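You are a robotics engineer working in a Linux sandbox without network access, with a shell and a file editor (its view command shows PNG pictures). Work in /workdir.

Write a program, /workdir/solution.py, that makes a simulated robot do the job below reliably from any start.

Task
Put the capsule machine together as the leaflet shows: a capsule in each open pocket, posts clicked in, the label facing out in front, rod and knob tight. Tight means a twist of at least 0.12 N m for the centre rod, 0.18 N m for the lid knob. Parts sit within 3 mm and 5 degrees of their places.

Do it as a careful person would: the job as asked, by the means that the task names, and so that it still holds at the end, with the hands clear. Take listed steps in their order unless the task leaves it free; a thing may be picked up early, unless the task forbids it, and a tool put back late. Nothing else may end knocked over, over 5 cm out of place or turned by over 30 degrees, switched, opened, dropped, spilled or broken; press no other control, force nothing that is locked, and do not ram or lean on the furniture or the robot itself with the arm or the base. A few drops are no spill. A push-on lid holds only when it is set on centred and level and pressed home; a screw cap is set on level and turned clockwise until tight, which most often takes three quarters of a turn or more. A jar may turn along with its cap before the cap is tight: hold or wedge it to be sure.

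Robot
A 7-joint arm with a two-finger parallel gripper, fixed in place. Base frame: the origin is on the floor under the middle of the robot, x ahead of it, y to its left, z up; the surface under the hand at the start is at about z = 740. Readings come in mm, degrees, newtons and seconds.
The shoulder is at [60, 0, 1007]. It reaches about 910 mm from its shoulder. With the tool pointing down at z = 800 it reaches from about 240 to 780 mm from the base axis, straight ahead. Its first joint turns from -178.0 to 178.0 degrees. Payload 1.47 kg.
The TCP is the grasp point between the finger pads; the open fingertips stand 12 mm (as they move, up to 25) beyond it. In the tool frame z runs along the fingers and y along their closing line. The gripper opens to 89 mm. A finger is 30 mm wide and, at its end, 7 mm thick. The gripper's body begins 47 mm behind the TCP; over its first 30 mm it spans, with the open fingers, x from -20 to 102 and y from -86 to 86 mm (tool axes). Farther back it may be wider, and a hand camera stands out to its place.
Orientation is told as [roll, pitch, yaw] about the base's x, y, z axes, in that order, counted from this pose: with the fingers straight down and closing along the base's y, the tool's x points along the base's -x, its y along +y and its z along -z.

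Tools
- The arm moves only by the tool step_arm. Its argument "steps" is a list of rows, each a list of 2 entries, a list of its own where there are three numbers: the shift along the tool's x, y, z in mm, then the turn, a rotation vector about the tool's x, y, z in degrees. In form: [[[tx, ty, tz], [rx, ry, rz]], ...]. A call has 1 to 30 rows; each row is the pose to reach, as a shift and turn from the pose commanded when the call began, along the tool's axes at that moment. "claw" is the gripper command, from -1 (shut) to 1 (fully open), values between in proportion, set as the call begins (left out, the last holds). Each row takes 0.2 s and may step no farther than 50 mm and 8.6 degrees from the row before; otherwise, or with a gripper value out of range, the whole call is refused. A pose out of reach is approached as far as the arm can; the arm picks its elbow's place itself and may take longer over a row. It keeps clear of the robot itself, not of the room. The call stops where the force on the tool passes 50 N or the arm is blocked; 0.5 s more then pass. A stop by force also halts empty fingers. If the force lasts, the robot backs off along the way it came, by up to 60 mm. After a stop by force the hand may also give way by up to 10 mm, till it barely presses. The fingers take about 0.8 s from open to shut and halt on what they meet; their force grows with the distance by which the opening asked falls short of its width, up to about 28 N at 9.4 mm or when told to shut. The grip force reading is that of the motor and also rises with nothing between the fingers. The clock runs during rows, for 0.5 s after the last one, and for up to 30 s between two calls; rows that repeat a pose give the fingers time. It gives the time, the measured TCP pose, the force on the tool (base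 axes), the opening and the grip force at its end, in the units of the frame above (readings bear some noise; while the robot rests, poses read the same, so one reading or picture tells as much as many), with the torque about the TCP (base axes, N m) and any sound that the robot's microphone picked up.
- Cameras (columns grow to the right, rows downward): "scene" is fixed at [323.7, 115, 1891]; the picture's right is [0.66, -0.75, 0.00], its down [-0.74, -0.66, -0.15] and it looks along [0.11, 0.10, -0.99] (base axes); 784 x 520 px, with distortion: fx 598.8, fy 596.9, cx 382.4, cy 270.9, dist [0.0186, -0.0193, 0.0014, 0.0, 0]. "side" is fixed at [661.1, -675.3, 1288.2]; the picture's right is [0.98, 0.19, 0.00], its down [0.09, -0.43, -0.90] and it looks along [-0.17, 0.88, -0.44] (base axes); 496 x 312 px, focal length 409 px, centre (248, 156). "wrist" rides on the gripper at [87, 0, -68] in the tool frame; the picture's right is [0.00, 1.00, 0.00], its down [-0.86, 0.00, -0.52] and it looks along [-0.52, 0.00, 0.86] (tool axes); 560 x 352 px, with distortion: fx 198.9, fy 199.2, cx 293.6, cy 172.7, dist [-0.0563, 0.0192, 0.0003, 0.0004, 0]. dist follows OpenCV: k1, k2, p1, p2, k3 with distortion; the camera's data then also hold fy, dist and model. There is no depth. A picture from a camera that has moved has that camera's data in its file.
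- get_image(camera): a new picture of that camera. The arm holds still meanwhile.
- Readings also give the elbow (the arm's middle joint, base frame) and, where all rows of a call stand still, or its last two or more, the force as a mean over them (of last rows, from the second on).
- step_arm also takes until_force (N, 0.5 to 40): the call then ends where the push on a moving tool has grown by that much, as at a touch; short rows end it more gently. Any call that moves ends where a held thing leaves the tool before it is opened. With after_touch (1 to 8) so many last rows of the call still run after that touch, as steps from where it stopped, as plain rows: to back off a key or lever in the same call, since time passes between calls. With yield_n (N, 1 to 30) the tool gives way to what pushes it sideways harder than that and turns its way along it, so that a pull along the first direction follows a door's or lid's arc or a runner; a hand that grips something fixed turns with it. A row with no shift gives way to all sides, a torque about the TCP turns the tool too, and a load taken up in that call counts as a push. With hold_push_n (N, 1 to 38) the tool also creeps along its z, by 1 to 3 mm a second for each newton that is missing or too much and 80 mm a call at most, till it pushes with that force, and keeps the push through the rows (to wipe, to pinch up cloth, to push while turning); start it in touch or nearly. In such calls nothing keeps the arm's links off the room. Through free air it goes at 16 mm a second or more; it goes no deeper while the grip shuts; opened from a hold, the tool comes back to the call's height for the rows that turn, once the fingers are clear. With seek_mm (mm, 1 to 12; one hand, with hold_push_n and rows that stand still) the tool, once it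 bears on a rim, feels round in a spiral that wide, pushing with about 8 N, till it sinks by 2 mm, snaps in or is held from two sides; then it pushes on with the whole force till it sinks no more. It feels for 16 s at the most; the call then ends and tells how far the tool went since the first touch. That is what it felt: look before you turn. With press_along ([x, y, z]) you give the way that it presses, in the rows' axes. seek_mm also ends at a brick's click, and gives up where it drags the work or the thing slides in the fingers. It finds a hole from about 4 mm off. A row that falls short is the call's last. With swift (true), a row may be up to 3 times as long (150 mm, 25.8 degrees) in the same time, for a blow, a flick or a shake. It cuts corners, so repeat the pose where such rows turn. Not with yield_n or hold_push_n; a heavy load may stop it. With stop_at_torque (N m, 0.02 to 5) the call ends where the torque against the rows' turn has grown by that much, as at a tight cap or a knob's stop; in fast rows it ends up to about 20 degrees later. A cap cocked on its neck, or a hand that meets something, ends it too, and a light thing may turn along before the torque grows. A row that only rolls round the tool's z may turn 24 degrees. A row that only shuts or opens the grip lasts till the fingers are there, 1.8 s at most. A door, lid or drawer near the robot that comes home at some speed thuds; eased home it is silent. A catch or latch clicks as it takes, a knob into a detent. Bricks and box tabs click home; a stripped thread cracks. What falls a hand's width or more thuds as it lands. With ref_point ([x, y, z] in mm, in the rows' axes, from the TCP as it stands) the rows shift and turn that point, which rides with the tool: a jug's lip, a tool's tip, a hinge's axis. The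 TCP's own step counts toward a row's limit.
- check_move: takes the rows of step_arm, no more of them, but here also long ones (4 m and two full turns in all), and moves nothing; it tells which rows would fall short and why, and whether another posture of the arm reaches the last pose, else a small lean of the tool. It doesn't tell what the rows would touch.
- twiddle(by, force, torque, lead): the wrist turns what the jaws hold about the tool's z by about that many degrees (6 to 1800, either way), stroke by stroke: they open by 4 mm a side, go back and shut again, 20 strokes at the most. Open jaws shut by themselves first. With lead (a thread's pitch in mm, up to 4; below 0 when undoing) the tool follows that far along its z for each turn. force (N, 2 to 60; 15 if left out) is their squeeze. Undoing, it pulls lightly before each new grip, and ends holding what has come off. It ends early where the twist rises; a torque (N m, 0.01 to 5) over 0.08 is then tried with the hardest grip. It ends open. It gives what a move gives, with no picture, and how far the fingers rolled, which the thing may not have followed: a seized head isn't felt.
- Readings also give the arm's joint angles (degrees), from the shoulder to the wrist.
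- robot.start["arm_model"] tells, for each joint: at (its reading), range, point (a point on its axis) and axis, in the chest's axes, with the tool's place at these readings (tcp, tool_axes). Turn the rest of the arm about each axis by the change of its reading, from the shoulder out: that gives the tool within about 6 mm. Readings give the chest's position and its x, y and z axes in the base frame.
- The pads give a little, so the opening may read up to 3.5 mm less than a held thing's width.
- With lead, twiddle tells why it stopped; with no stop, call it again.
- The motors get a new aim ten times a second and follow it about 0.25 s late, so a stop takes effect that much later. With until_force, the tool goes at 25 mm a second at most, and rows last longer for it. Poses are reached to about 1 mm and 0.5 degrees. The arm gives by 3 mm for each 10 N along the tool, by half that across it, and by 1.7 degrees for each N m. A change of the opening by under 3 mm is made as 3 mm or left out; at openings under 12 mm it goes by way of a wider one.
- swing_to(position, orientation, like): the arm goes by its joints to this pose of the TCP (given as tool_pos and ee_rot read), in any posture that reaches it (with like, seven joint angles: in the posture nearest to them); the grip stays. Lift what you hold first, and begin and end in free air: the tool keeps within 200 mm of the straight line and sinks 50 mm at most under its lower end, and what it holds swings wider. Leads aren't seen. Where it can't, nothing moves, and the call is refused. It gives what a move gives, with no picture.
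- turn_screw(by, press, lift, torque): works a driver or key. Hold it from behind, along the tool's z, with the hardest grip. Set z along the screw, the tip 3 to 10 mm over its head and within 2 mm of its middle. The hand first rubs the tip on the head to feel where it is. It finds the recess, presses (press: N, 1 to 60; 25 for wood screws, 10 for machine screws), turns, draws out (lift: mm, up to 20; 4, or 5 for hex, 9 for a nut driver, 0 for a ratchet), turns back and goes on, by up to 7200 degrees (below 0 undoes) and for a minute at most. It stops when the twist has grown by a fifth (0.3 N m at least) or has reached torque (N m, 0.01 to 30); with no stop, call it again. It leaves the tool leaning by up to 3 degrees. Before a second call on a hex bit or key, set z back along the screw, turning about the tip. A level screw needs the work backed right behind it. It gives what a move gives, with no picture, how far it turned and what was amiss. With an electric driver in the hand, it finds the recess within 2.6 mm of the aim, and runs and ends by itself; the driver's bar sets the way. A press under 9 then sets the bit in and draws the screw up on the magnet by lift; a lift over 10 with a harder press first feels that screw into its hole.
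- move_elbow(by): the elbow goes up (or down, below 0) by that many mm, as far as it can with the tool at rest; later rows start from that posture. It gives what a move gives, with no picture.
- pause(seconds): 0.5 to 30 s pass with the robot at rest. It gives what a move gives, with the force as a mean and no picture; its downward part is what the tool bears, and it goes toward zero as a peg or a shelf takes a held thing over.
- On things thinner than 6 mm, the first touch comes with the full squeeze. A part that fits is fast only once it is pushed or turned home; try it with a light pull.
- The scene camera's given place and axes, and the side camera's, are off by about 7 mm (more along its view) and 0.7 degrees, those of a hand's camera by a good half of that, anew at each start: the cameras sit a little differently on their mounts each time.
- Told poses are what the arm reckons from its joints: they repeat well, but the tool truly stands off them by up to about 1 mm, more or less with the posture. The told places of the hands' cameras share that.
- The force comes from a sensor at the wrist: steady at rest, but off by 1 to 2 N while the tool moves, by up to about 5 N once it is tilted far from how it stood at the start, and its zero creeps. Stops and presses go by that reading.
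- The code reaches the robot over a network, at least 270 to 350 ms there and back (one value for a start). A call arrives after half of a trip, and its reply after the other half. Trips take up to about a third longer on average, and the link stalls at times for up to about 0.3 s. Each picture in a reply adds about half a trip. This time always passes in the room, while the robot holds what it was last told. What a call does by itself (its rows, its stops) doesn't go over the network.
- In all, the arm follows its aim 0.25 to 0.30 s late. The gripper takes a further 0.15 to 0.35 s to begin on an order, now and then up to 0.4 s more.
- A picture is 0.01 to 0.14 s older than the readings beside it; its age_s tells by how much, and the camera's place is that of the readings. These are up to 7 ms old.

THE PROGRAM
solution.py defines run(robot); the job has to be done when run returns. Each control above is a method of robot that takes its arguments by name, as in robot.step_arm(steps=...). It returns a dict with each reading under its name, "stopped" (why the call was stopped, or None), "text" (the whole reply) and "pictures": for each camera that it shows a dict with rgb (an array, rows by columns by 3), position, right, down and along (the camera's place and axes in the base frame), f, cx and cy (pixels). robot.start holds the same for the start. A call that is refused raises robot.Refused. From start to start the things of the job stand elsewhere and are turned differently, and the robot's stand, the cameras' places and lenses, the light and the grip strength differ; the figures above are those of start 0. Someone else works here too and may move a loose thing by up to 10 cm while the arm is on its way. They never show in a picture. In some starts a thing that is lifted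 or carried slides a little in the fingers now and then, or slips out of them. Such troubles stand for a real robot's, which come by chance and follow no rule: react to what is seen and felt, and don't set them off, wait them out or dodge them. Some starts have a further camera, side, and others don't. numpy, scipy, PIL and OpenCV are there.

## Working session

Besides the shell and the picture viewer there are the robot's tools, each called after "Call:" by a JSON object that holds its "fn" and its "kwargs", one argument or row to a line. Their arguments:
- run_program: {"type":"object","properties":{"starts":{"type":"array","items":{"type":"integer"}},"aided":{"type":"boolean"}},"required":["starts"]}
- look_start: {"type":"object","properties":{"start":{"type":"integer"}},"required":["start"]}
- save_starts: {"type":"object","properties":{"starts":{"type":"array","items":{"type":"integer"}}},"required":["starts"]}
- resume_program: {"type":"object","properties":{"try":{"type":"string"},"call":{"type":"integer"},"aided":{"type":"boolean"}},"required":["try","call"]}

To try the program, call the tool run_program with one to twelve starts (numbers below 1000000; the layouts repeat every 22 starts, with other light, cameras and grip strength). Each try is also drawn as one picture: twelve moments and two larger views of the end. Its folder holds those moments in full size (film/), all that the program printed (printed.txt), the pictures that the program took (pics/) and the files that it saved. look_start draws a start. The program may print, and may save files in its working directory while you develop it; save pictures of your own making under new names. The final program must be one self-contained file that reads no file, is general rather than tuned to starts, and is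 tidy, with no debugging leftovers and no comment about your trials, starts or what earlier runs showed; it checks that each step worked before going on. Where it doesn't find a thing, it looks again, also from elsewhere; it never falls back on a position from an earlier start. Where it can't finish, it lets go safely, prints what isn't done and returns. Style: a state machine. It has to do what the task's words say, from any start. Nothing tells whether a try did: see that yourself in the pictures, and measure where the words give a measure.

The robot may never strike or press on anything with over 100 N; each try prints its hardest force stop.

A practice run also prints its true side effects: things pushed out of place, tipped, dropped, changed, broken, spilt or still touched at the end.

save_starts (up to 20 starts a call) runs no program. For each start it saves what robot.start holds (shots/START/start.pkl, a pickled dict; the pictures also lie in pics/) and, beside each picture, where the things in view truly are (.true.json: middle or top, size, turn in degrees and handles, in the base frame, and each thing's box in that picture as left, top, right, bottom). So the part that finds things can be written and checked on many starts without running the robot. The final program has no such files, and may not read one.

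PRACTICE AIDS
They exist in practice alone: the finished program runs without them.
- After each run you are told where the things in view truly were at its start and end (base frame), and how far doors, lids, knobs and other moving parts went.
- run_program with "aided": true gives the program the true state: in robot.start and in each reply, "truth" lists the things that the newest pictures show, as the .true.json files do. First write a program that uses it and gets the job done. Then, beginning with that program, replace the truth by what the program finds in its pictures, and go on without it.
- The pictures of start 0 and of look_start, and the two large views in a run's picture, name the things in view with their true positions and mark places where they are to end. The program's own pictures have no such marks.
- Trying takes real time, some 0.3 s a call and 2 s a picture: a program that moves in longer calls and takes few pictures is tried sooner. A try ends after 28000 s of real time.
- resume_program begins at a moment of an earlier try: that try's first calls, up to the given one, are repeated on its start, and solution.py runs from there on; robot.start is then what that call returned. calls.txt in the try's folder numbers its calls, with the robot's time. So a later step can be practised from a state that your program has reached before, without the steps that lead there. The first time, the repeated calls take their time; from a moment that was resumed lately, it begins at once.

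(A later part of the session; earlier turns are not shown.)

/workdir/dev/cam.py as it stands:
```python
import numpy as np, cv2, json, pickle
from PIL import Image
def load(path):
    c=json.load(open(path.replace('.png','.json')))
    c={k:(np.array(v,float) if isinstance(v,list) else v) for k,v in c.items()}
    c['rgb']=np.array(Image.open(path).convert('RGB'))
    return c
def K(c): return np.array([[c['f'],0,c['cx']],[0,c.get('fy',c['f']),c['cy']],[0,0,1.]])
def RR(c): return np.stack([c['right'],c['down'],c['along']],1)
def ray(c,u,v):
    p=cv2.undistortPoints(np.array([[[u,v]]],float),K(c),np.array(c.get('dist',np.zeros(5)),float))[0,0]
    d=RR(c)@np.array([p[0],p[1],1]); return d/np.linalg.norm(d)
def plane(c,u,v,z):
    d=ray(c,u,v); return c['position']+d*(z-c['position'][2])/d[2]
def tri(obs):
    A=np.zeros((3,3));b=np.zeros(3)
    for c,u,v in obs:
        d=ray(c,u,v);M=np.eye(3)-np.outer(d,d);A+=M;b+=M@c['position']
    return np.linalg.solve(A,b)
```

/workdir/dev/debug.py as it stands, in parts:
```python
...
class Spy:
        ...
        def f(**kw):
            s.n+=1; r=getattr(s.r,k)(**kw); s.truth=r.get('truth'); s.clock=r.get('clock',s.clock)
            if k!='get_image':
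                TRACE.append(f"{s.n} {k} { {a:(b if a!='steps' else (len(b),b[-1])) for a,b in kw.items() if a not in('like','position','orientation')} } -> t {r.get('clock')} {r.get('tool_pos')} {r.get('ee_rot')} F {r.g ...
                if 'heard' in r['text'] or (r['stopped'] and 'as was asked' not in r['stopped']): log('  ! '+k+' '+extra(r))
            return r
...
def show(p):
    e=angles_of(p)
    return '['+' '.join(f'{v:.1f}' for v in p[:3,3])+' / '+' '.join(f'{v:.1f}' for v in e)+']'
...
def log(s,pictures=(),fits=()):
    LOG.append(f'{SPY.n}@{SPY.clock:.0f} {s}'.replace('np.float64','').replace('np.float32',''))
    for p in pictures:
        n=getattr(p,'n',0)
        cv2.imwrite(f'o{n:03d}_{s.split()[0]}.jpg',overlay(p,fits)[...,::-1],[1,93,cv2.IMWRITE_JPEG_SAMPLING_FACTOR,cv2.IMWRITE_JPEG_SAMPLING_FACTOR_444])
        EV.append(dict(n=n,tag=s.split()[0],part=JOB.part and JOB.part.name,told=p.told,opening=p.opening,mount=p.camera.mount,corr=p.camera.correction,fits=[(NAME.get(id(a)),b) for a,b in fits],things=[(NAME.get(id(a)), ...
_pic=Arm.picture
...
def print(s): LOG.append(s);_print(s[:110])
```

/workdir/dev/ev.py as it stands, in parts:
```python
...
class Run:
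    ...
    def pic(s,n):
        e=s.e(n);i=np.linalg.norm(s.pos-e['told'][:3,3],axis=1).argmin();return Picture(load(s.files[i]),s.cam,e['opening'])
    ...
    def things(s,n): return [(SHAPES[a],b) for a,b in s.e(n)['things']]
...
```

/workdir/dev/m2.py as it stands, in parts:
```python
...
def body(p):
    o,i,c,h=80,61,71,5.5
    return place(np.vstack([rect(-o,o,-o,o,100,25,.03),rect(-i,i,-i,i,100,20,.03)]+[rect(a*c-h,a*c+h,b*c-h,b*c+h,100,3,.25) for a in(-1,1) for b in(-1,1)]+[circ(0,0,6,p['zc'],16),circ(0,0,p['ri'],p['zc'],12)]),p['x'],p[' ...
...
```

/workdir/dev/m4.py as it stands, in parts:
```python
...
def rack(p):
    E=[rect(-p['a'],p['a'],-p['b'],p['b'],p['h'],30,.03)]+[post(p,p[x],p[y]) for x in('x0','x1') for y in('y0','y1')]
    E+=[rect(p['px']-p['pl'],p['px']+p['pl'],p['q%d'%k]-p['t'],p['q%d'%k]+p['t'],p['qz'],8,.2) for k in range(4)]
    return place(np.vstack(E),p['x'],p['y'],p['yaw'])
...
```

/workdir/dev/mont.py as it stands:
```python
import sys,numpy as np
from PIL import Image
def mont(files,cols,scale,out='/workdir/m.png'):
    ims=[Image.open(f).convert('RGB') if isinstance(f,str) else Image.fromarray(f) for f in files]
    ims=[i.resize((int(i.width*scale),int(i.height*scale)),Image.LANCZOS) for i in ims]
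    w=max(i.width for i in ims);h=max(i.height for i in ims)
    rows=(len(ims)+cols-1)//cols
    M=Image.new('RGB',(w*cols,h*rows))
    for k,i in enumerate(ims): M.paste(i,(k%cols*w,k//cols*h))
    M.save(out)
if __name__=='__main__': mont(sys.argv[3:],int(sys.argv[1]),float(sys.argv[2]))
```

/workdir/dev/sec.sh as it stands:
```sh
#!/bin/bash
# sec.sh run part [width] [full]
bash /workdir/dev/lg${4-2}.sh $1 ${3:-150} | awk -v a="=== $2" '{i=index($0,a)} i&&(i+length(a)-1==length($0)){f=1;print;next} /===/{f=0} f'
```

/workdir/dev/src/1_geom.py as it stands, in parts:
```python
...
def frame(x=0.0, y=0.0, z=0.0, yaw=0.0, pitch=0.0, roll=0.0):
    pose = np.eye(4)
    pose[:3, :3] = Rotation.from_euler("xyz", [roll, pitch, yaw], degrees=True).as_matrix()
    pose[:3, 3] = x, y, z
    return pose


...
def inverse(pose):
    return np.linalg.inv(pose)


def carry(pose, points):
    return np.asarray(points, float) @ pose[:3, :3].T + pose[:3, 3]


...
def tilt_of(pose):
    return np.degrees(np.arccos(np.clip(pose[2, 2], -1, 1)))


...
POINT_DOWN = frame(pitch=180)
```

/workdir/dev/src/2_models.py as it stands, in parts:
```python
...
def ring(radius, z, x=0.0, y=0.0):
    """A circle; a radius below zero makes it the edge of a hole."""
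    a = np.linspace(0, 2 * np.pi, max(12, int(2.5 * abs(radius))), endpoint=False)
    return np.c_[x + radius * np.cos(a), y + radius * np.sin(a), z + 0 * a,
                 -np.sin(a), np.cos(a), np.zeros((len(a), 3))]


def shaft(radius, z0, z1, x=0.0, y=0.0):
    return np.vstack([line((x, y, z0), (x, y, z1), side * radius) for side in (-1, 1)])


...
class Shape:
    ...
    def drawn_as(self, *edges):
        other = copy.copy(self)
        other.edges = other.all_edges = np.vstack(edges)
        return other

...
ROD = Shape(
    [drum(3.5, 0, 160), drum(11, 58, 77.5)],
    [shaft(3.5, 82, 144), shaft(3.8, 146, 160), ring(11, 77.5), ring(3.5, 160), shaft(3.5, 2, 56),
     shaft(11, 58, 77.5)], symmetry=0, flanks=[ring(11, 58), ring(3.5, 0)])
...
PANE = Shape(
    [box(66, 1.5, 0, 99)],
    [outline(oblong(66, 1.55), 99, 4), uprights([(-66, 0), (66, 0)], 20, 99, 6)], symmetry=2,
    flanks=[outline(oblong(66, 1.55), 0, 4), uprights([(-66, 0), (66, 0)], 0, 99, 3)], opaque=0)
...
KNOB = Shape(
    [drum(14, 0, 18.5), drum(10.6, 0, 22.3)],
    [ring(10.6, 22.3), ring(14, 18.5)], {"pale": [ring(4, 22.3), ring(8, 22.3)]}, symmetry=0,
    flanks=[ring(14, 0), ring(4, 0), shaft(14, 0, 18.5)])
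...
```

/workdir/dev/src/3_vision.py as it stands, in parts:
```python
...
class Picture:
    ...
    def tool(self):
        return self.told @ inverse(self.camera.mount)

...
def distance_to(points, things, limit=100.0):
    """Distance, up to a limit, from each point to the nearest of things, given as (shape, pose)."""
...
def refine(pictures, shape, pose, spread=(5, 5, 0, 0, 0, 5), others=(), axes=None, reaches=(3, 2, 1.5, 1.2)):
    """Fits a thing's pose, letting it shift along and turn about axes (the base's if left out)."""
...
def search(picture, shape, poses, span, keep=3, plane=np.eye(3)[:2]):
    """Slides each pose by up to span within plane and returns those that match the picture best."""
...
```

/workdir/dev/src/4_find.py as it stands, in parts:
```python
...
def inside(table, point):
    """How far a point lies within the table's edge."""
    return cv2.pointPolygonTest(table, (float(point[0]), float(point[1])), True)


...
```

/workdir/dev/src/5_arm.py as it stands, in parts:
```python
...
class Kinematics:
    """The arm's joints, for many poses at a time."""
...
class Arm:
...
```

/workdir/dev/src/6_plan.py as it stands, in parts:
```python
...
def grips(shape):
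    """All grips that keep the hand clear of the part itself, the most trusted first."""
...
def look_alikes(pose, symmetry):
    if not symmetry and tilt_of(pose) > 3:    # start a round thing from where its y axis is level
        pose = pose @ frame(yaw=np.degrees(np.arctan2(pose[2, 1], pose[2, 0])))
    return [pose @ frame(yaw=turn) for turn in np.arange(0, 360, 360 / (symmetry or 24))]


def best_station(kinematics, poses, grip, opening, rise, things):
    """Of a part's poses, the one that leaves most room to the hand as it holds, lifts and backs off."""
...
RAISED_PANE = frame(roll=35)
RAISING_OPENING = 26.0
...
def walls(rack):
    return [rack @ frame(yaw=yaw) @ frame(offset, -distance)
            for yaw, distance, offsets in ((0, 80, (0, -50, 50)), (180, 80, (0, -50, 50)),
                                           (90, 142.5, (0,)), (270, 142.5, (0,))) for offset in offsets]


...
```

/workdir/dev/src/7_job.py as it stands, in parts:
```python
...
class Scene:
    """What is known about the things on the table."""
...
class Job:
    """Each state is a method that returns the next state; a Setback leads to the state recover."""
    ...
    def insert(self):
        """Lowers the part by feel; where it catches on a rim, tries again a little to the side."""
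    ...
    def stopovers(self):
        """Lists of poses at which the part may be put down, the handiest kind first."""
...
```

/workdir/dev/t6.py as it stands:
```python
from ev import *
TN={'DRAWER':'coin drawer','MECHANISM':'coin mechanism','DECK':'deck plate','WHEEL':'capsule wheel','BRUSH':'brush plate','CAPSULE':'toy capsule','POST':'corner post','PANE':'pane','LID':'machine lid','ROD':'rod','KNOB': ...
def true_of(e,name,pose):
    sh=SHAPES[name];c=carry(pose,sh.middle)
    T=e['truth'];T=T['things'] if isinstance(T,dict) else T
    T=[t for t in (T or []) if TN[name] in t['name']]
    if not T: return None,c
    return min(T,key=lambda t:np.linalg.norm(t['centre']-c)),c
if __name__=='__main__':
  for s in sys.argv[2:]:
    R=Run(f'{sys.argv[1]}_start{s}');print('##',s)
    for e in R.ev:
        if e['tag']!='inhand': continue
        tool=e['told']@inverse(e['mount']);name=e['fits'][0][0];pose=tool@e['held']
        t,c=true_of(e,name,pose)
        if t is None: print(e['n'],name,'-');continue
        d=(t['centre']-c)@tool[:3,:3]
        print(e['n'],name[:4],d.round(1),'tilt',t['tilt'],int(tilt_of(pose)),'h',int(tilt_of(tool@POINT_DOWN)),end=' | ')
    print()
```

```bash
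cd /workdir/dev && cat >> ev.py <<'E'
def job_at(r,n):
    """a Job without robot, in the state of event n"""
    e=r.e(n);cps=sorted(glob.glob(r.d+'/cp*.pkl'),key=lambda f:int(f.split('cp')[-1][:-4]))
    st=pickle.load(open([f for f in cps if int(f.split('cp')[-1][:-4])<n][-1],'rb'))
    j=Job.__new__(Job);j.scene=sc=Scene();j.arm=a=Arm.__new__(Arm);a.kinematics=Kinematics.__new__(Kinematics);vars(a.kinematics).update(st['kin']);a.camera=r.cam
    sc.table=e['table'];j.random=np.random.default_rng(0);j.decoys=[];j.setbacks=j.mishaps=0;j.misfit=False
    for p in sc.everything:
        d=[d for d in (e.get('parts') or st['parts']) if d['name']==p.name][0];vars(p).update({k:v for k,v in d.items() if k not in('place','symmetry')})
    j.part=[p for p in sc.parts if p.name==e['part']][0]
    if 'parts' not in e:
        L=[p for p in sc.everything if p.pose is not None and p is not j.part]
        if len(L)==len(e['things']):
            for p,(a_,b) in zip(L,e['things']): p.pose=b
    return j
def group(r,n,tag):
    """pictures logged with one log line"""
    i=[k for k,e in enumerate(r.ev) if e['n']==n and e['tag']==tag][0];ns=[n]
    while i>0 and r.ev[i-1]['tag']==tag and len(ns)<{'search':6,'confirm':3}.get(tag,2) and abs(r.ev[i-1]['n']-ns[0])<7: i-=1;ns.insert(0,r.ev[i]['n'])
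    return [r.pic(k) for k in ns]
E
sed -i "s/held=getattr(JOB,'held',None),/held=getattr(JOB,'held',None),parts=[{k:v for k,v in vars(q).items() if k not in('shape','base')} for q in JOB.scene.everything],last_seen=JOB.last_seen,/" debug.py
cat > a.py <<'E'
from t6 import *
import ev
r=Run('020_start36');j=job_at(r,940);j.part.pose=r.e(940)['fits'][0][1]
K=j.arm.kinematics;th=j.scene.things(j.part)
for g in grips(KNOB):
    t=tilt_of(g.tool@POINT_DOWN)
    if t>100:
        print(int(t),g.pinch[[0,2],3],'%.1f'%best_station(K,look_alikes(j.part.pose,0),g,g.wide,25,th)[0],['%.1f'%best_station(K,T,g,g.loose,30,th)[0] for T in j.stopovers() if T],end=' | ')
r=Run('020_start43');j=job_at(r,848);j.part.pose=r.e(848)['fits'][0][1]
print();print(show(inverse(j.scene.rack.pose)@j.part.pose));K=j.arm.kinematics;sc=j.scene
for w in walls(sc.rack.pose):
    ground = carry(w, [[x, y, 5] for x, y in itertools.product((-70, 0, 70), (-20, -80, -140))])
    print(show(inverse(sc.rack.pose)@w),int(min(inside(sc.table, p) for p in ground)),int(distance_to(ground, sc.things(j.part, sc.rack)).min()),best_station(K, look_alikes(w @ RAISED_PANE, 2), grips(PANE)[0], RAISING_OPENING, -60, sc.things(j.part))[0])
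E
python3 a.py; cd ..; grep "rack" runs/020_start55/log.txt | tail -6; for s in 39 41 42 43 44 45 46 48 55 57; do echo $s $(grep -B1 "=== lid knob" runs/020_start$s/log.txt | head -1 | cut -d' ' -f4-7) $(grep sunk runs/020_start$s/log.txt | tail -1 | cut -d' ' -f3-5) $(bash dev/sec.sh 020_start$s "lid knob" 100 "" | grep -c sunk); done
```

```text
105 [ 0.   11.78] -inf ['-inf', '-inf'] | 104 [ 0.   11.78] -inf ['-inf', '-inf'] | 120 [ 0.   11.78] -inf ['-inf', '-inf'] | 119 [ 0.   11.78] -inf ['-inf', '-inf'] | 135 [ 0.   11.78] -inf ['-inf', '-inf'] | 134 [ 0.   11.78] -inf ['-inf', '-inf'] | 105 [ 0.   17.78] -inf ['-inf', '8.9'] | 104 [ 0.   17.78] -inf ['-inf', '8.6'] | 120 [ 0.   17.78] -inf ['-inf', '-inf'] | 119 [ 0.   17.78] -inf ['-inf', '-inf'] | 135 [ 0.   17.78] -inf ['-inf', '-inf'] | 134 [ 0.   17.78] -inf ['-inf', '-inf'] | 105 [-9.   18.78] -inf ['-inf', '7.9'] | 105 [ 9.   18.78] -inf ['-inf', '11.0'] | 104 [-9.   18.78] -inf ['-inf', '10.8'] | 104 [ 9.   18.78] -inf ['-inf', '7.6'] | 120 [-9.   18.78] 7.6 ['-inf', '-inf'] | 120 [ 9.   18.78] -inf ['-inf', '10.4'] | 119 [-9.   18.78] -inf ['-inf', '10.1'] | 119 [ 9.   18.78] -inf ['-inf', '-inf'] | 135 [-9.   18.78] 7.6 ['-inf', '-inf'] | 135 [ 9.   18.78] -inf ['-inf', '-inf'] | 134 [-9.   18.78] -inf ['-inf', '9.7'] | 134 [ 9.   18.78] -inf ['-inf', '-inf'] | 
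[28.1 224.7 3.4 / -89.4 -0.3 0.7]
[0.0 -80.0 0.0 / 0.0 0.0 -0.0] 185 42 -inf
[-50.0 -80.0 0.0 / 0.0 0.0 -0.0] 135 57 -inf
[50.0 -80.0 0.0 / 0.0 0.0 -0.0] 235 27 -inf
[0.0 80.0 0.0 / 0.0 0.0 180.0] 105 -1 -inf
[50.0 80.0 0.0 / 0.0 0.0 180.0] 108 -1 -inf
[-50.0 80.0 0.0 / 0.0 0.0 180.0] 101 0 -inf
[142.5 -0.0 0.0 / 0.0 0.0 90.0] 148 1 -inf
[-142.5 0.0 0.0 / 0.0 0.0 -90.0] -17 100 -inf
361@880 body q 0.89 rack [-0.5 -0.6 0.0 / 0.0 0.0 -0.0]
369@898 body q 0.80 rack [1.5 0.5 0.0 / 0.0 0.0 0.2]
430@1045 body q 0.30 rack [-2.2 -1.1 0.0 / 0.0 0.0 -0.1]
452@1092 body q 0.49 rack [-2.2 0.9 0.0 / 0.0 0.0 -0.2]
474@1138 body q 0.54 rack [-0.2 -0.0 0.0 / 0.0 0.0 -0.0]
480@1147 stock rack [263.5 527.1 740.0 / 0.0 0.0 60.0] q [(0.99)]
39 0.98 [0.5 0.2 0.0 [0.7 -0.4 4.2 2
41 0.92 [0.4 0.3 0.0 [0.4 -0.4 4.0 1
42 0.95 [0.3 0.5 0.0 [1.0 -0.2 4.2 1
43 0.97 [-0.6 -0.5 0.0 [-0.0 0.9 4.3 1
44 0.99 [-0.5 -2.4 0.0 [1.6 0.8 4.4 6
45 0.98 [-0.3 -1.4 0.0 [-0.3 1.6 4.2 5
46 0.93 [0.9 -1.9 0.0 [1.6 0.4 4.3 2
48 0.95 [-0.6 -0.3 0.0 [1.5 0.1 3.9 6
55 0.99 [-1.1 0.2 0.0 [1.4 1.3 4.4 2
57 0.52 [-0.2 -0.3 0.0 [1.7 -1.4 4.0 22
```

```bash
cd /workdir/dev && cat > a.py <<'E'
from t6 import *
import re
for s in (39,41,42,43,44,45,46,48,55,57):
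    r=Run(f'020_start{s}');T={int(l.split()[0]):l for l in open(r.d+'/trace.txt')}
    def pose(n):
        m=re.search(r'-> t \S+ (\[.*?\]) (\[.*?\])',T[n]);return frame(*eval(m.group(1)),*eval(m.group(2))[::-1])@POINT_DOWN
    e=[e for e in r.ev if e['tag']=='inhand'][-1];body=e['things'][0][1];B=inverse(body)
    n=int([l for l in open(r.d+'/log.txt') if ' sunk ' in l][-1].split('@')[0])
    P=[r.pic(x['n']) for x in r.ev if x['tag']=='placed' and ('post' in x['part'] or 'pane' in x['part'])][-6:]
    top=ROD.drawn_as(shaft(3.8,146,160),ring(3.5,160))
    rod,q=refine(P,top,body@frame(z=71),(2,2,2,0,0,0))
    t=B@pose(n);k=t@e['held'];d=(k-B@rod)[:3,3]*[1,1,0]
    c=[x for x in r.ev if x['tag']=='close'][-1]
    print(s,'rod',(B@rod)[:3,3],'%.2f'%q,'knob',k[:2,3],'in tool axes',(d@t[:3,:3])[:2],'inhand',(inverse(e['told']@inverse(e['mount']))@e['fits'][0][1]-e['held'])[:3,3])
E
python3 a.py
```

```text
39 rod [ 0.06  0.15 71.14] 0.33 knob [-0.17 -0.2 ] in tool axes [-0.42 -0.02] inhand [-0.07 -0.04 -0.12]
41 rod [-0.17 -0.3  72.01] 0.80 knob [-0.08  0.08] in tool axes [ 0.39 -0.01] inhand [ 0.11 -0.3   0.04]
42 rod [ 0.33  0.18 71.32] 0.84 knob [-0.12 -0.44] in tool axes [-0.72 -0.28] inhand [-0.2   0.08 -0.24]
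43 rod [ 0.17 -0.23 70.81] 0.70 knob [ 0.14 -0.93] in tool axes [-0.62  0.32] inhand [ 0.21 -0.2   0.13]
44 rod [ 0.37 -0.57 70.59] 0.42 knob [-0.14 -4.2 ] in tool axes [-3.65  0.43] inhand [-0.23  0.05 -0.25]
45 rod [-0.5  -0.14 71.38] 0.65 knob [-0.65  0.13] in tool axes [0.15 0.27] inhand [-0.22 -0.06 -0.25]
46 rod [-0.82 -2.39 70.78] 0.69 knob [-0.74 -2.4 ] in tool axes [0.08 0.01] inhand [-0.1   0.21 -0.11]
48 rod [ 0.61 -0.92 70.95] 0.59 knob [ 0.79 -0.97] in tool axes [-0.19  0.04] inhand [-0.24  0.08 -0.25]
55 rod [-0.34  1.11 70.55] 0.64 knob [0.53 1.05] in tool axes [-0.86  0.18] inhand [-0.03 -0.32 -0.02]
57 rod [ 0.35 -1.53 69.68] 0.59 knob [ 0.64 -2.37] in tool axes [-0.66 -0.6 ] inhand [-0.36 -0.11 -0.38]
```

```bash
cd /workdir && wc -l dev/src/*.py && cat dev/src/1_geom.py dev/src/2_models.py
```

```text
    93 dev/src/1_geom.py
   226 dev/src/2_models.py
   346 dev/src/3_vision.py
   227 dev/src/4_find.py
   233 dev/src/5_arm.py
   195 dev/src/6_plan.py
   763 dev/src/7_job.py
  2083 total
"""Assembles the capsule machine as its leaflet shows.

Parts are found by fitting outline models to pictures of the hand camera, which is first
calibrated on the machine body. A state machine then takes each part through
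find, grasp, carry, insert and check. Units are mm, degrees and newtons; poses are 4 x 4 matrices.
"""
import copy
import itertools
import warnings
from functools import cached_property, lru_cache

import cv2
import numpy as np
from scipy.spatial.transform import Rotation

TABLE = 740.0
UP = np.array([0.0, 0.0, 1.0])


# ---------------------------------------------------------------- poses

def frame(x=0.0, y=0.0, z=0.0, yaw=0.0, pitch=0.0, roll=0.0):
    pose = np.eye(4)
    pose[:3, :3] = Rotation.from_euler("xyz", [roll, pitch, yaw], degrees=True).as_matrix()
    pose[:3, 3] = x, y, z
    return pose


def twist(values):
    """The pose for a shift and a rotation vector."""
    pose = np.eye(4)
    pose[:3, :3] = cv2.Rodrigues(np.radians(np.asarray(values[3:6], float)))[0]
    pose[:3, 3] = values[:3]
    return pose


def inverse(pose):
    return np.linalg.inv(pose)


def carry(pose, points):
    return np.asarray(points, float) @ pose[:3, :3].T + pose[:3, 3]


def shifted(pose, shift):
    pose = pose.copy()
    pose[:len(shift), 3] += shift
    return pose


def turn_of(pose):
    return Rotation.from_matrix(pose[:3, :3]).as_rotvec(degrees=True)


def angles_of(pose):
    with warnings.catch_warnings():
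        warnings.simplefilter("ignore")    # with the hand level, roll and yaw are not unique
        return Rotation.from_matrix(pose[:3, :3]).as_euler("xyz", degrees=True).tolist()


def yaw_of(pose):
    return np.degrees(np.arctan2(pose[1, 0], pose[0, 0]))


def tilt_of(pose):
    return np.degrees(np.arccos(np.clip(pose[2, 2], -1, 1)))


def gap(a, b):
    """Distance and angle between two poses."""
    return np.linalg.norm(a[:3, 3] - b[:3, 3]), np.linalg.norm(turn_of(inverse(a) @ b))


def between(a, b, step, turn):
    """Poses on the straight way from a to b, no farther apart than step and turn."""
    distance, angle = gap(a, b)
    count = max(1, int(np.ceil(max(distance / step, angle / turn))))
    change = inverse(a) @ b
    values = np.r_[change[:3, 3], turn_of(change)]
    return [a @ twist(values * (i + 1) / count) for i in range(count)]


def unit(vectors):
    return vectors / (np.linalg.norm(vectors, axis=-1, keepdims=True) + 1e-12)


def heading(angle):
    return np.array([np.cos(np.radians(angle)), np.sin(np.radians(angle)), 0.0])


POINT_DOWN = frame(pitch=180)


# ---------------------------------------------------------------- shapes
# An edge sample is a point, a direction, a radius and a side. Where the radius is not zero, the
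# sample stands for the outline of a round thing, which lies that far beside the point. Where the
# side is not zero, it counts only from where its upright face is hidden (1) or shows (-1).

def line(a, b, radius=0.0, pitch=2.5):
    a, b = np.array(a, float), np.array(b, float)
    count = max(2, int(np.linalg.norm(b - a) / pitch))
    points = a + np.linspace(0, 1, count + 2)[1:-1, None] * (b - a)
    return np.c_[points, np.tile([*unit(b - a), radius, 0], (count, 1))]


def outline(corners, z, pitch=2.5):
    sides = zip(corners, [*corners[1:], corners[0]])
    return np.vstack([line([*a, z], [*b, z], pitch=pitch) for a, b in sides])


def uprights(corners, z0, z1, pitch=2.5):
    return np.vstack([line([*c, z0], [*c, z1], pitch=pitch) for c in corners])


def oblong(half_x, half_y, x=0.0, y=0.0):
    return [(x - half_x, y - half_y), (x + half_x, y - half_y),
            (x + half_x, y + half_y), (x - half_x, y + half_y)]


def ring(radius, z, x=0.0, y=0.0):
    """A circle; a radius below zero makes it the edge of a hole."""
    a = np.linspace(0, 2 * np.pi, max(12, int(2.5 * abs(radius))), endpoint=False)
    return np.c_[x + radius * np.cos(a), y + radius * np.sin(a), z + 0 * a,
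                 -np.sin(a), np.cos(a), np.zeros((len(a), 3))]


def shaft(radius, z0, z1, x=0.0, y=0.0):
    return np.vstack([line((x, y, z0), (x, y, z1), side * radius) for side in (-1, 1)])


def ball(radius, z):
    return ring(0, z) + [0, 0, 0, 0, 0, 0, radius, 0]


def plate(edges, thickness):
    """The upper and lower edges of a plate, each only where it is the plate's silhouette."""
    return np.vstack([edges + [0, 0, 0, 0, 0, 0, 0, 1], edges + [0, 0, -thickness, 0, 0, 0, 0, -1]])


def box(half_x, half_y, z0, z1, x=0.0, y=0.0):
    return [x, y, (z0 + z1) / 2, half_x, half_y, (z1 - z0) / 2, 0]


def drum(radius, z0, z1, x=0.0, y=0.0):
    return [x, y, (z0 + z1) / 2, radius, radius, (z1 - z0) / 2, 1]


class Shape:
    """What a thing looks like (edges, points of given colours) and the room that it takes."""

    def __init__(self, solids, edges=(), paints=None, symmetry=1, flanks=(), opaque=None):
        self.solids = np.array(solids, float)
        self.opaque = self.solids[:opaque]    # the others are clear
        self.edges = np.vstack([np.zeros((0, 8)), *edges])
        self.all_edges = np.vstack([self.edges, *flanks])    # with those that matter once it has tipped over
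        self.paints = {colour: np.vstack(points)[:, :3] for colour, points in (paints or {}).items()}
        self.symmetry = symmetry    # look-alike turns about z; 0 for a round thing
        low = (self.solids[:, :3] - self.solids[:, 3:6]).min(0)
        high = (self.solids[:, :3] + self.solids[:, 3:6]).max(0)
        self.middle, self.radius = (low + high) / 2, np.linalg.norm(high - low) / 2
        self.height = high[2]

    def distance(self, points):
        """Signed distance from points in the shape's own frame to its solids."""
        nearest = np.full(points.shape[:-1], np.inf)
        for x, y, z, half_x, half_y, half_z, is_round in self.solids:
            dx, dy = abs(points[..., 0] - x), abs(points[..., 1] - y)
            dz = abs(points[..., 2] - z) - half_z
            dx, dy = (np.hypot(dx, dy) - half_x, -half_y) if is_round else (dx - half_x, dy - half_y)
            outside = np.sqrt(sum(np.maximum(d, 0) ** 2 for d in (dx, dy, dz)))
            within = np.minimum(np.maximum(np.maximum(dx, dy), dz), 0)
            nearest = np.minimum(nearest, outside + within)
        return nearest

    def hides(self, points, eye):
        """Which points the solids hide from an eye, all in the shape's own frame."""
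        hidden, rays = np.zeros(len(points), bool), unit(eye - points) + 1e-9
        for solid in self.opaque:
            start, half = points - solid[:3], solid[3:6] - 0.25
            enter, leave = np.sort([(-half - start) / rays, (half - start) / rays], axis=0)
            if solid[6]:
                speed = (rays[:, :2] ** 2).sum(1)
                closest = -(start * rays)[:, :2].sum(1) / speed
                chord = np.sqrt(np.maximum(closest ** 2 + (half[0] ** 2 - (start[:, :2] ** 2).sum(1)) / speed, 0))
                enter[:, :2], leave[:, :2] = (closest - chord)[:, None], (closest + chord)[:, None]
            hidden |= np.maximum(enter.max(1), 1.5) < leave.min(1)
        return hidden

    def drawn_as(self, *edges):
        other = copy.copy(self)
        other.edges = other.all_edges = np.vstack(edges)
        return other

    @cached_property
    def skin(self):
        """Points on the solids' surfaces, for clearance checks."""
        clouds = []
        for solid in self.solids:
            axes = [np.linspace(-1, 1, min(9, int(half / 4) + 2)) for half in solid[3:6]]
            cube = np.array(list(itertools.product(*axes)))
            cube = cube[abs(cube).max(1) == 1]
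            if solid[6]:
                cube[:, :2] = unit(cube[:, :2]) * abs(cube[:, :2]).max(1, keepdims=True)
            clouds.append(solid[:3] + cube * solid[3:6])
        return np.vstack(clouds)


SOCKETS = oblong(71, 71)
POCKETS = [(36, 0), (0, 36), (-36, 0), (0, -36)]
RIM = [(-54, -80), (-54, -61), (-61, -61), (-61, 61), (61, 61), (61, -61), (-6, -61),
       (-6, -80), (80, -80), (80, 80), (-80, 80), (-80, -80)]
MECHANISM_TOP = [(-30, -12.4), (30, -12.4), (30, -8.3), (23.5, -8.3), (23.5, 12.4),
                 (-23.5, 12.4), (-23.5, -8.3), (-30, -8.3)]
BRUSH_PLATE = [(19, -57), (19, 57), (4.4, 57), (-18.8, 20), (-18.8, -20), (4.4, -57)]
ROD_SLOT = frame(-87.4, -58, 8)
POST_SLOTS = [frame(x, y, 10) for x, y in oblong(27.5, 27.5, -85.2, 22.5)]
PANE_SLOTS = [frame(62.5, y, 8) for y in (-57, -19, 19, 57)]
SLOT_EDGES = [*[outline(oblong(5.7, 5.7, *slot[:2, 3]), 22) for slot in POST_SLOTS],
              *[outline(oblong(67, 2.1, *slot[:2, 3]), 22, 5) for slot in PANE_SLOTS]]
PANE_LEAN = 4.0
LABEL = np.array(list(itertools.product(range(-52, 53, 4), [-1.5], (69, 77, 85))))

BODY = Shape(
    [box(80, 9.5, 0, 100, y=70.5), box(9.5, 80, 0, 100, x=70.5), box(9.5, 80, 0, 100, x=-70.5),
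     box(43, 9.5, 0, 100, 37, -70.5), box(13, 9.5, 0, 100, -67, -70.5),
     box(80, 9.5, 0, 50, y=-70.5), drum(8, 0, 76), box(16, 38, 0, 50, 32, -23)],
    [outline(RIM, 100, 4), *[outline(oblong(5.5, 5.5, *s), 100) for s in SOCKETS]],
    {"red": [outline(oblong(70, 70), 100, 12)]}, symmetry=4,
    flanks=[outline(oblong(80, 80), 0, 4), uprights([*oblong(80, 80), *oblong(61, 61)], 0, 100, 4)])
DRAWER = Shape(
    [box(19.2, 38.4, 0, 31), box(15.8, 3, 0, 75)],
    [outline(oblong(15.8, 3), 75, 1.5), plate(outline(oblong(19.2, 38.4), 31), 31),
     uprights(oblong(15.8, 3), 40, 75, 5)],
    {"black": [outline(oblong(14, 32), 31, 8), line((-14, 0, 75), (14, 0, 75))]}, symmetry=2,
    flanks=[uprights(oblong(19.2, 38.4), 0, 31)])
MECHANISM = Shape(
    [box(23.5, 12.4, 8, 58), box(30, 2.05, 0, 58, y=-10.35), box(28, 1.95, 0, 47.5, y=14.35),
     box(19.7, 5.7, 22, 30, y=-22.3), box(11, 2.1, 15, 38, y=-14.5)],
    [outline(MECHANISM_TOP, 58, 2), outline(oblong(19.7, 5.7, y=-22.3), 30, 3)],
    {"pale": [outline(oblong(20, 9), 58, 5), line((-16, -23, 30), (16, -23, 30), pitch=4)]},
    flanks=[uprights(oblong(30, 2.05, y=-10.35), 0, 58, 3), outline(oblong(30, 2.05, y=-10.35), 0, 3),
            uprights([(-23.5, 12.4), (23.5, 12.4)], 48, 58), uprights([(-28, 16.3), (28, 16.3)], 0, 47),
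            *[line((-28, 16.3, z), (28, 16.3, z)) for z in (0, 47.5)]])
DECK = Shape(
    [box(60, 60, 0, 5), box(10, 10, 0, 24), box(8.5, 8.5, 0, 28),
     drum(3, 0, 18, 50, 50), drum(3, 0, 18, 50, -50)],
    [plate(outline(oblong(60, 60), 5, 3), 5), plate(ring(-17.2, 5, 36), 5), ring(4.2, 28)],
    {"pale": [outline(oblong(56, 56), 5, 14), *[ring(8, 5, *p) for p in POCKETS[1:]]]})
WHEEL = Shape(
    [drum(57, 0, 10.2), box(14.5, 14.5, 0, 30)],
    [plate(ring(57, 10.2)[::2], 10.2), *[plate(ring(-16.9, 10.2, *p), 10.2) for p in POCKETS],
     outline(oblong(14.5, 14.5), 30, 4), outline(oblong(10.5, 10.5), 30)],
    {"blue": [ring(2, 10, *c) for c in oblong(30, 30)]}, symmetry=4)
BRUSH = Shape(
    [*[box(7.3 + 2.32 * k, 57 - 7.4 * k, 16, 19.4, x=11.7 - 2.32 * k) for k in range(6)],
     box(3, 17.7, 16, 38, x=2), drum(6.5, 0, 19, 12, 50), drum(6.5, 0, 19, 12, -50)],
    [plate(outline(BRUSH_PLATE, 19.4), 3.5), outline(oblong(3, 17.7, x=2), 38, 2),
     uprights(oblong(3, 17.7, x=2), 21, 38, 4), shaft(6.5, 0, 15, 12, 50), shaft(6.5, 0, 15, 12, -50)],
    {"yellow": [outline([(16, -53), (16, 53), (6, 53), (-15, 19), (-15, -19), (6, -53)], 19.4, 8),
                line((2, -16, 37), (2, 16, 37), pitch=5)]})
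STAND = Shape(
    [box(58.8, 27.4, 0, 8), box(25, 20, 0, 20), box(3, 16, 0, 20, x=50), box(3, 16, 0, 20, x=-50)],
    [outline(oblong(58.8, 27.4), 8, 4)], {"wood": [outline(oblong(55, 24), 8, 10)]}, symmetry=2,
    flanks=[outline(oblong(58.8, 27.4), 0, 4)])
CAPSULE = Shape(
    [drum(15.5, 0, 12), drum(14.5, 0, 22), drum(11.5, 0, 28), drum(6, 0, 32)],
    [ring(15.5, 12), ring(15.5, 0.5), ball(10.7, 20)],
    {"pink": [ring(3, 24), ring(6, 21)]}, symmetry=0, flanks=[shaft(15.5, 0, 12)], opaque=1)
ROD = Shape(
    [drum(3.5, 0, 160), drum(11, 58, 77.5)],
    [shaft(3.5, 82, 144), shaft(3.8, 146, 160), ring(11, 77.5), ring(3.5, 160), shaft(3.5, 2, 56),
     shaft(11, 58, 77.5)], symmetry=0, flanks=[ring(11, 58), ring(3.5, 0)])
POST = Shape(
    [box(8.5, 8.5, 12, 112), box(5, 5, 0, 12)],
    [outline(oblong(2.3, 2.3, *c), 112) for c in oblong(5.8, 5.8)], symmetry=4,
    flanks=[uprights([*oblong(9, 9), *oblong(9, 2), *oblong(2, 9)], 14, 106, 8),
            outline(oblong(9, 9), 11, 2), uprights(oblong(5, 5), 0, 12), outline(oblong(4.5, 4.5), 0)])
PANE = Shape(
    [box(66, 1.5, 0, 99)],
    [outline(oblong(66, 1.55), 99, 4), uprights([(-66, 0), (66, 0)], 20, 99, 6)], symmetry=2,
    flanks=[outline(oblong(66, 1.55), 0, 4), uprights([(-66, 0), (66, 0)], 0, 99, 3)], opaque=0)
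LID = Shape(
    [box(84.5, 84.5, 0, 12), drum(20, 0, 26)],
    [plate(outline(oblong(84.4, 84.4), 11.8, 5), 11.8), ring(20, 26), ring(5.2, 26)],
    {"red": [outline(oblong(78, 78), 12, 20), outline(oblong(45, 45), 12, 20)]}, symmetry=4)
KNOB = Shape(
    [drum(14, 0, 18.5), drum(10.6, 0, 22.3)],
    [ring(10.6, 22.3), ring(14, 18.5)], {"pale": [ring(4, 22.3), ring(8, 22.3)]}, symmetry=0,
    flanks=[ring(14, 0), ring(4, 0), shaft(14, 0, 18.5)])
RACK = Shape(
    [box(142.5, 80, 0, 22), drum(10.5, 0, 50, -87.4, -58)],
    [outline(oblong(142.5, 80), 22, 5)], {"wood": [outline(oblong(135, 73), 22, 20)]}, symmetry=2,
    flanks=[*SLOT_EDGES, outline(oblong(142.5, 80), 0, 5), ring(10, 50, -87.4, -58), shaft(10, 22, 50, -87.4, -58)])
LEAFLET = Shape(
    [box(210, 90 - 4.6 * k, 0, 16 * k, y=90 + 4.6 * k) for k in range(1, 17)],
    [line((-210, 0, 5), (210, 0, 5), pitch=8),
     *[line((x, 0, 5), (x, 110, 196), pitch=6) for x in (-210, 210)]],
    {"pale": [line((-200, 3, 11), (200, 3, 11), pitch=20)]})
SLOTTED_RACK = RACK.drawn_as(RACK.edges, *SLOT_EDGES)


def tip_length(opening):
    """How far the fingertips stand beyond the TCP: they swing forward as they shut."""
    return np.interp(opening, [0, 8, 22, 33, 44, 67, 89], [24.4, 24.8, 25, 24.6, 23.4, 19.3, 12])


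def fingers(opening):
    tip, pad = tip_length(opening), opening / 2
    layers = [(pad, pad + 7, tip - 17, tip), (pad, pad + 11.5, tip - 33, tip - 17),
              (pad, pad + 18, tip - 45, tip - 33), (pad * 0.8, pad * 0.8 + 36, -36, tip - 45),
              (pad * 0.6, pad * 0.6 + 54, -47, -36)]
    return [box(15, (outer - inner) / 2, z0, z1, y=side * (outer + inner) / 2)
            for inner, outer, z0, z1 in layers for side in (-1, 1)]


@lru_cache(maxsize=64)
def hand(opening):
    """Fingers, gripper body and camera in the tool's frame."""
    return Shape([*fingers(opening), box(32, 60 + 0.3 * opening, -150, -47), box(38, 30, -125, -47, x=66)])
```

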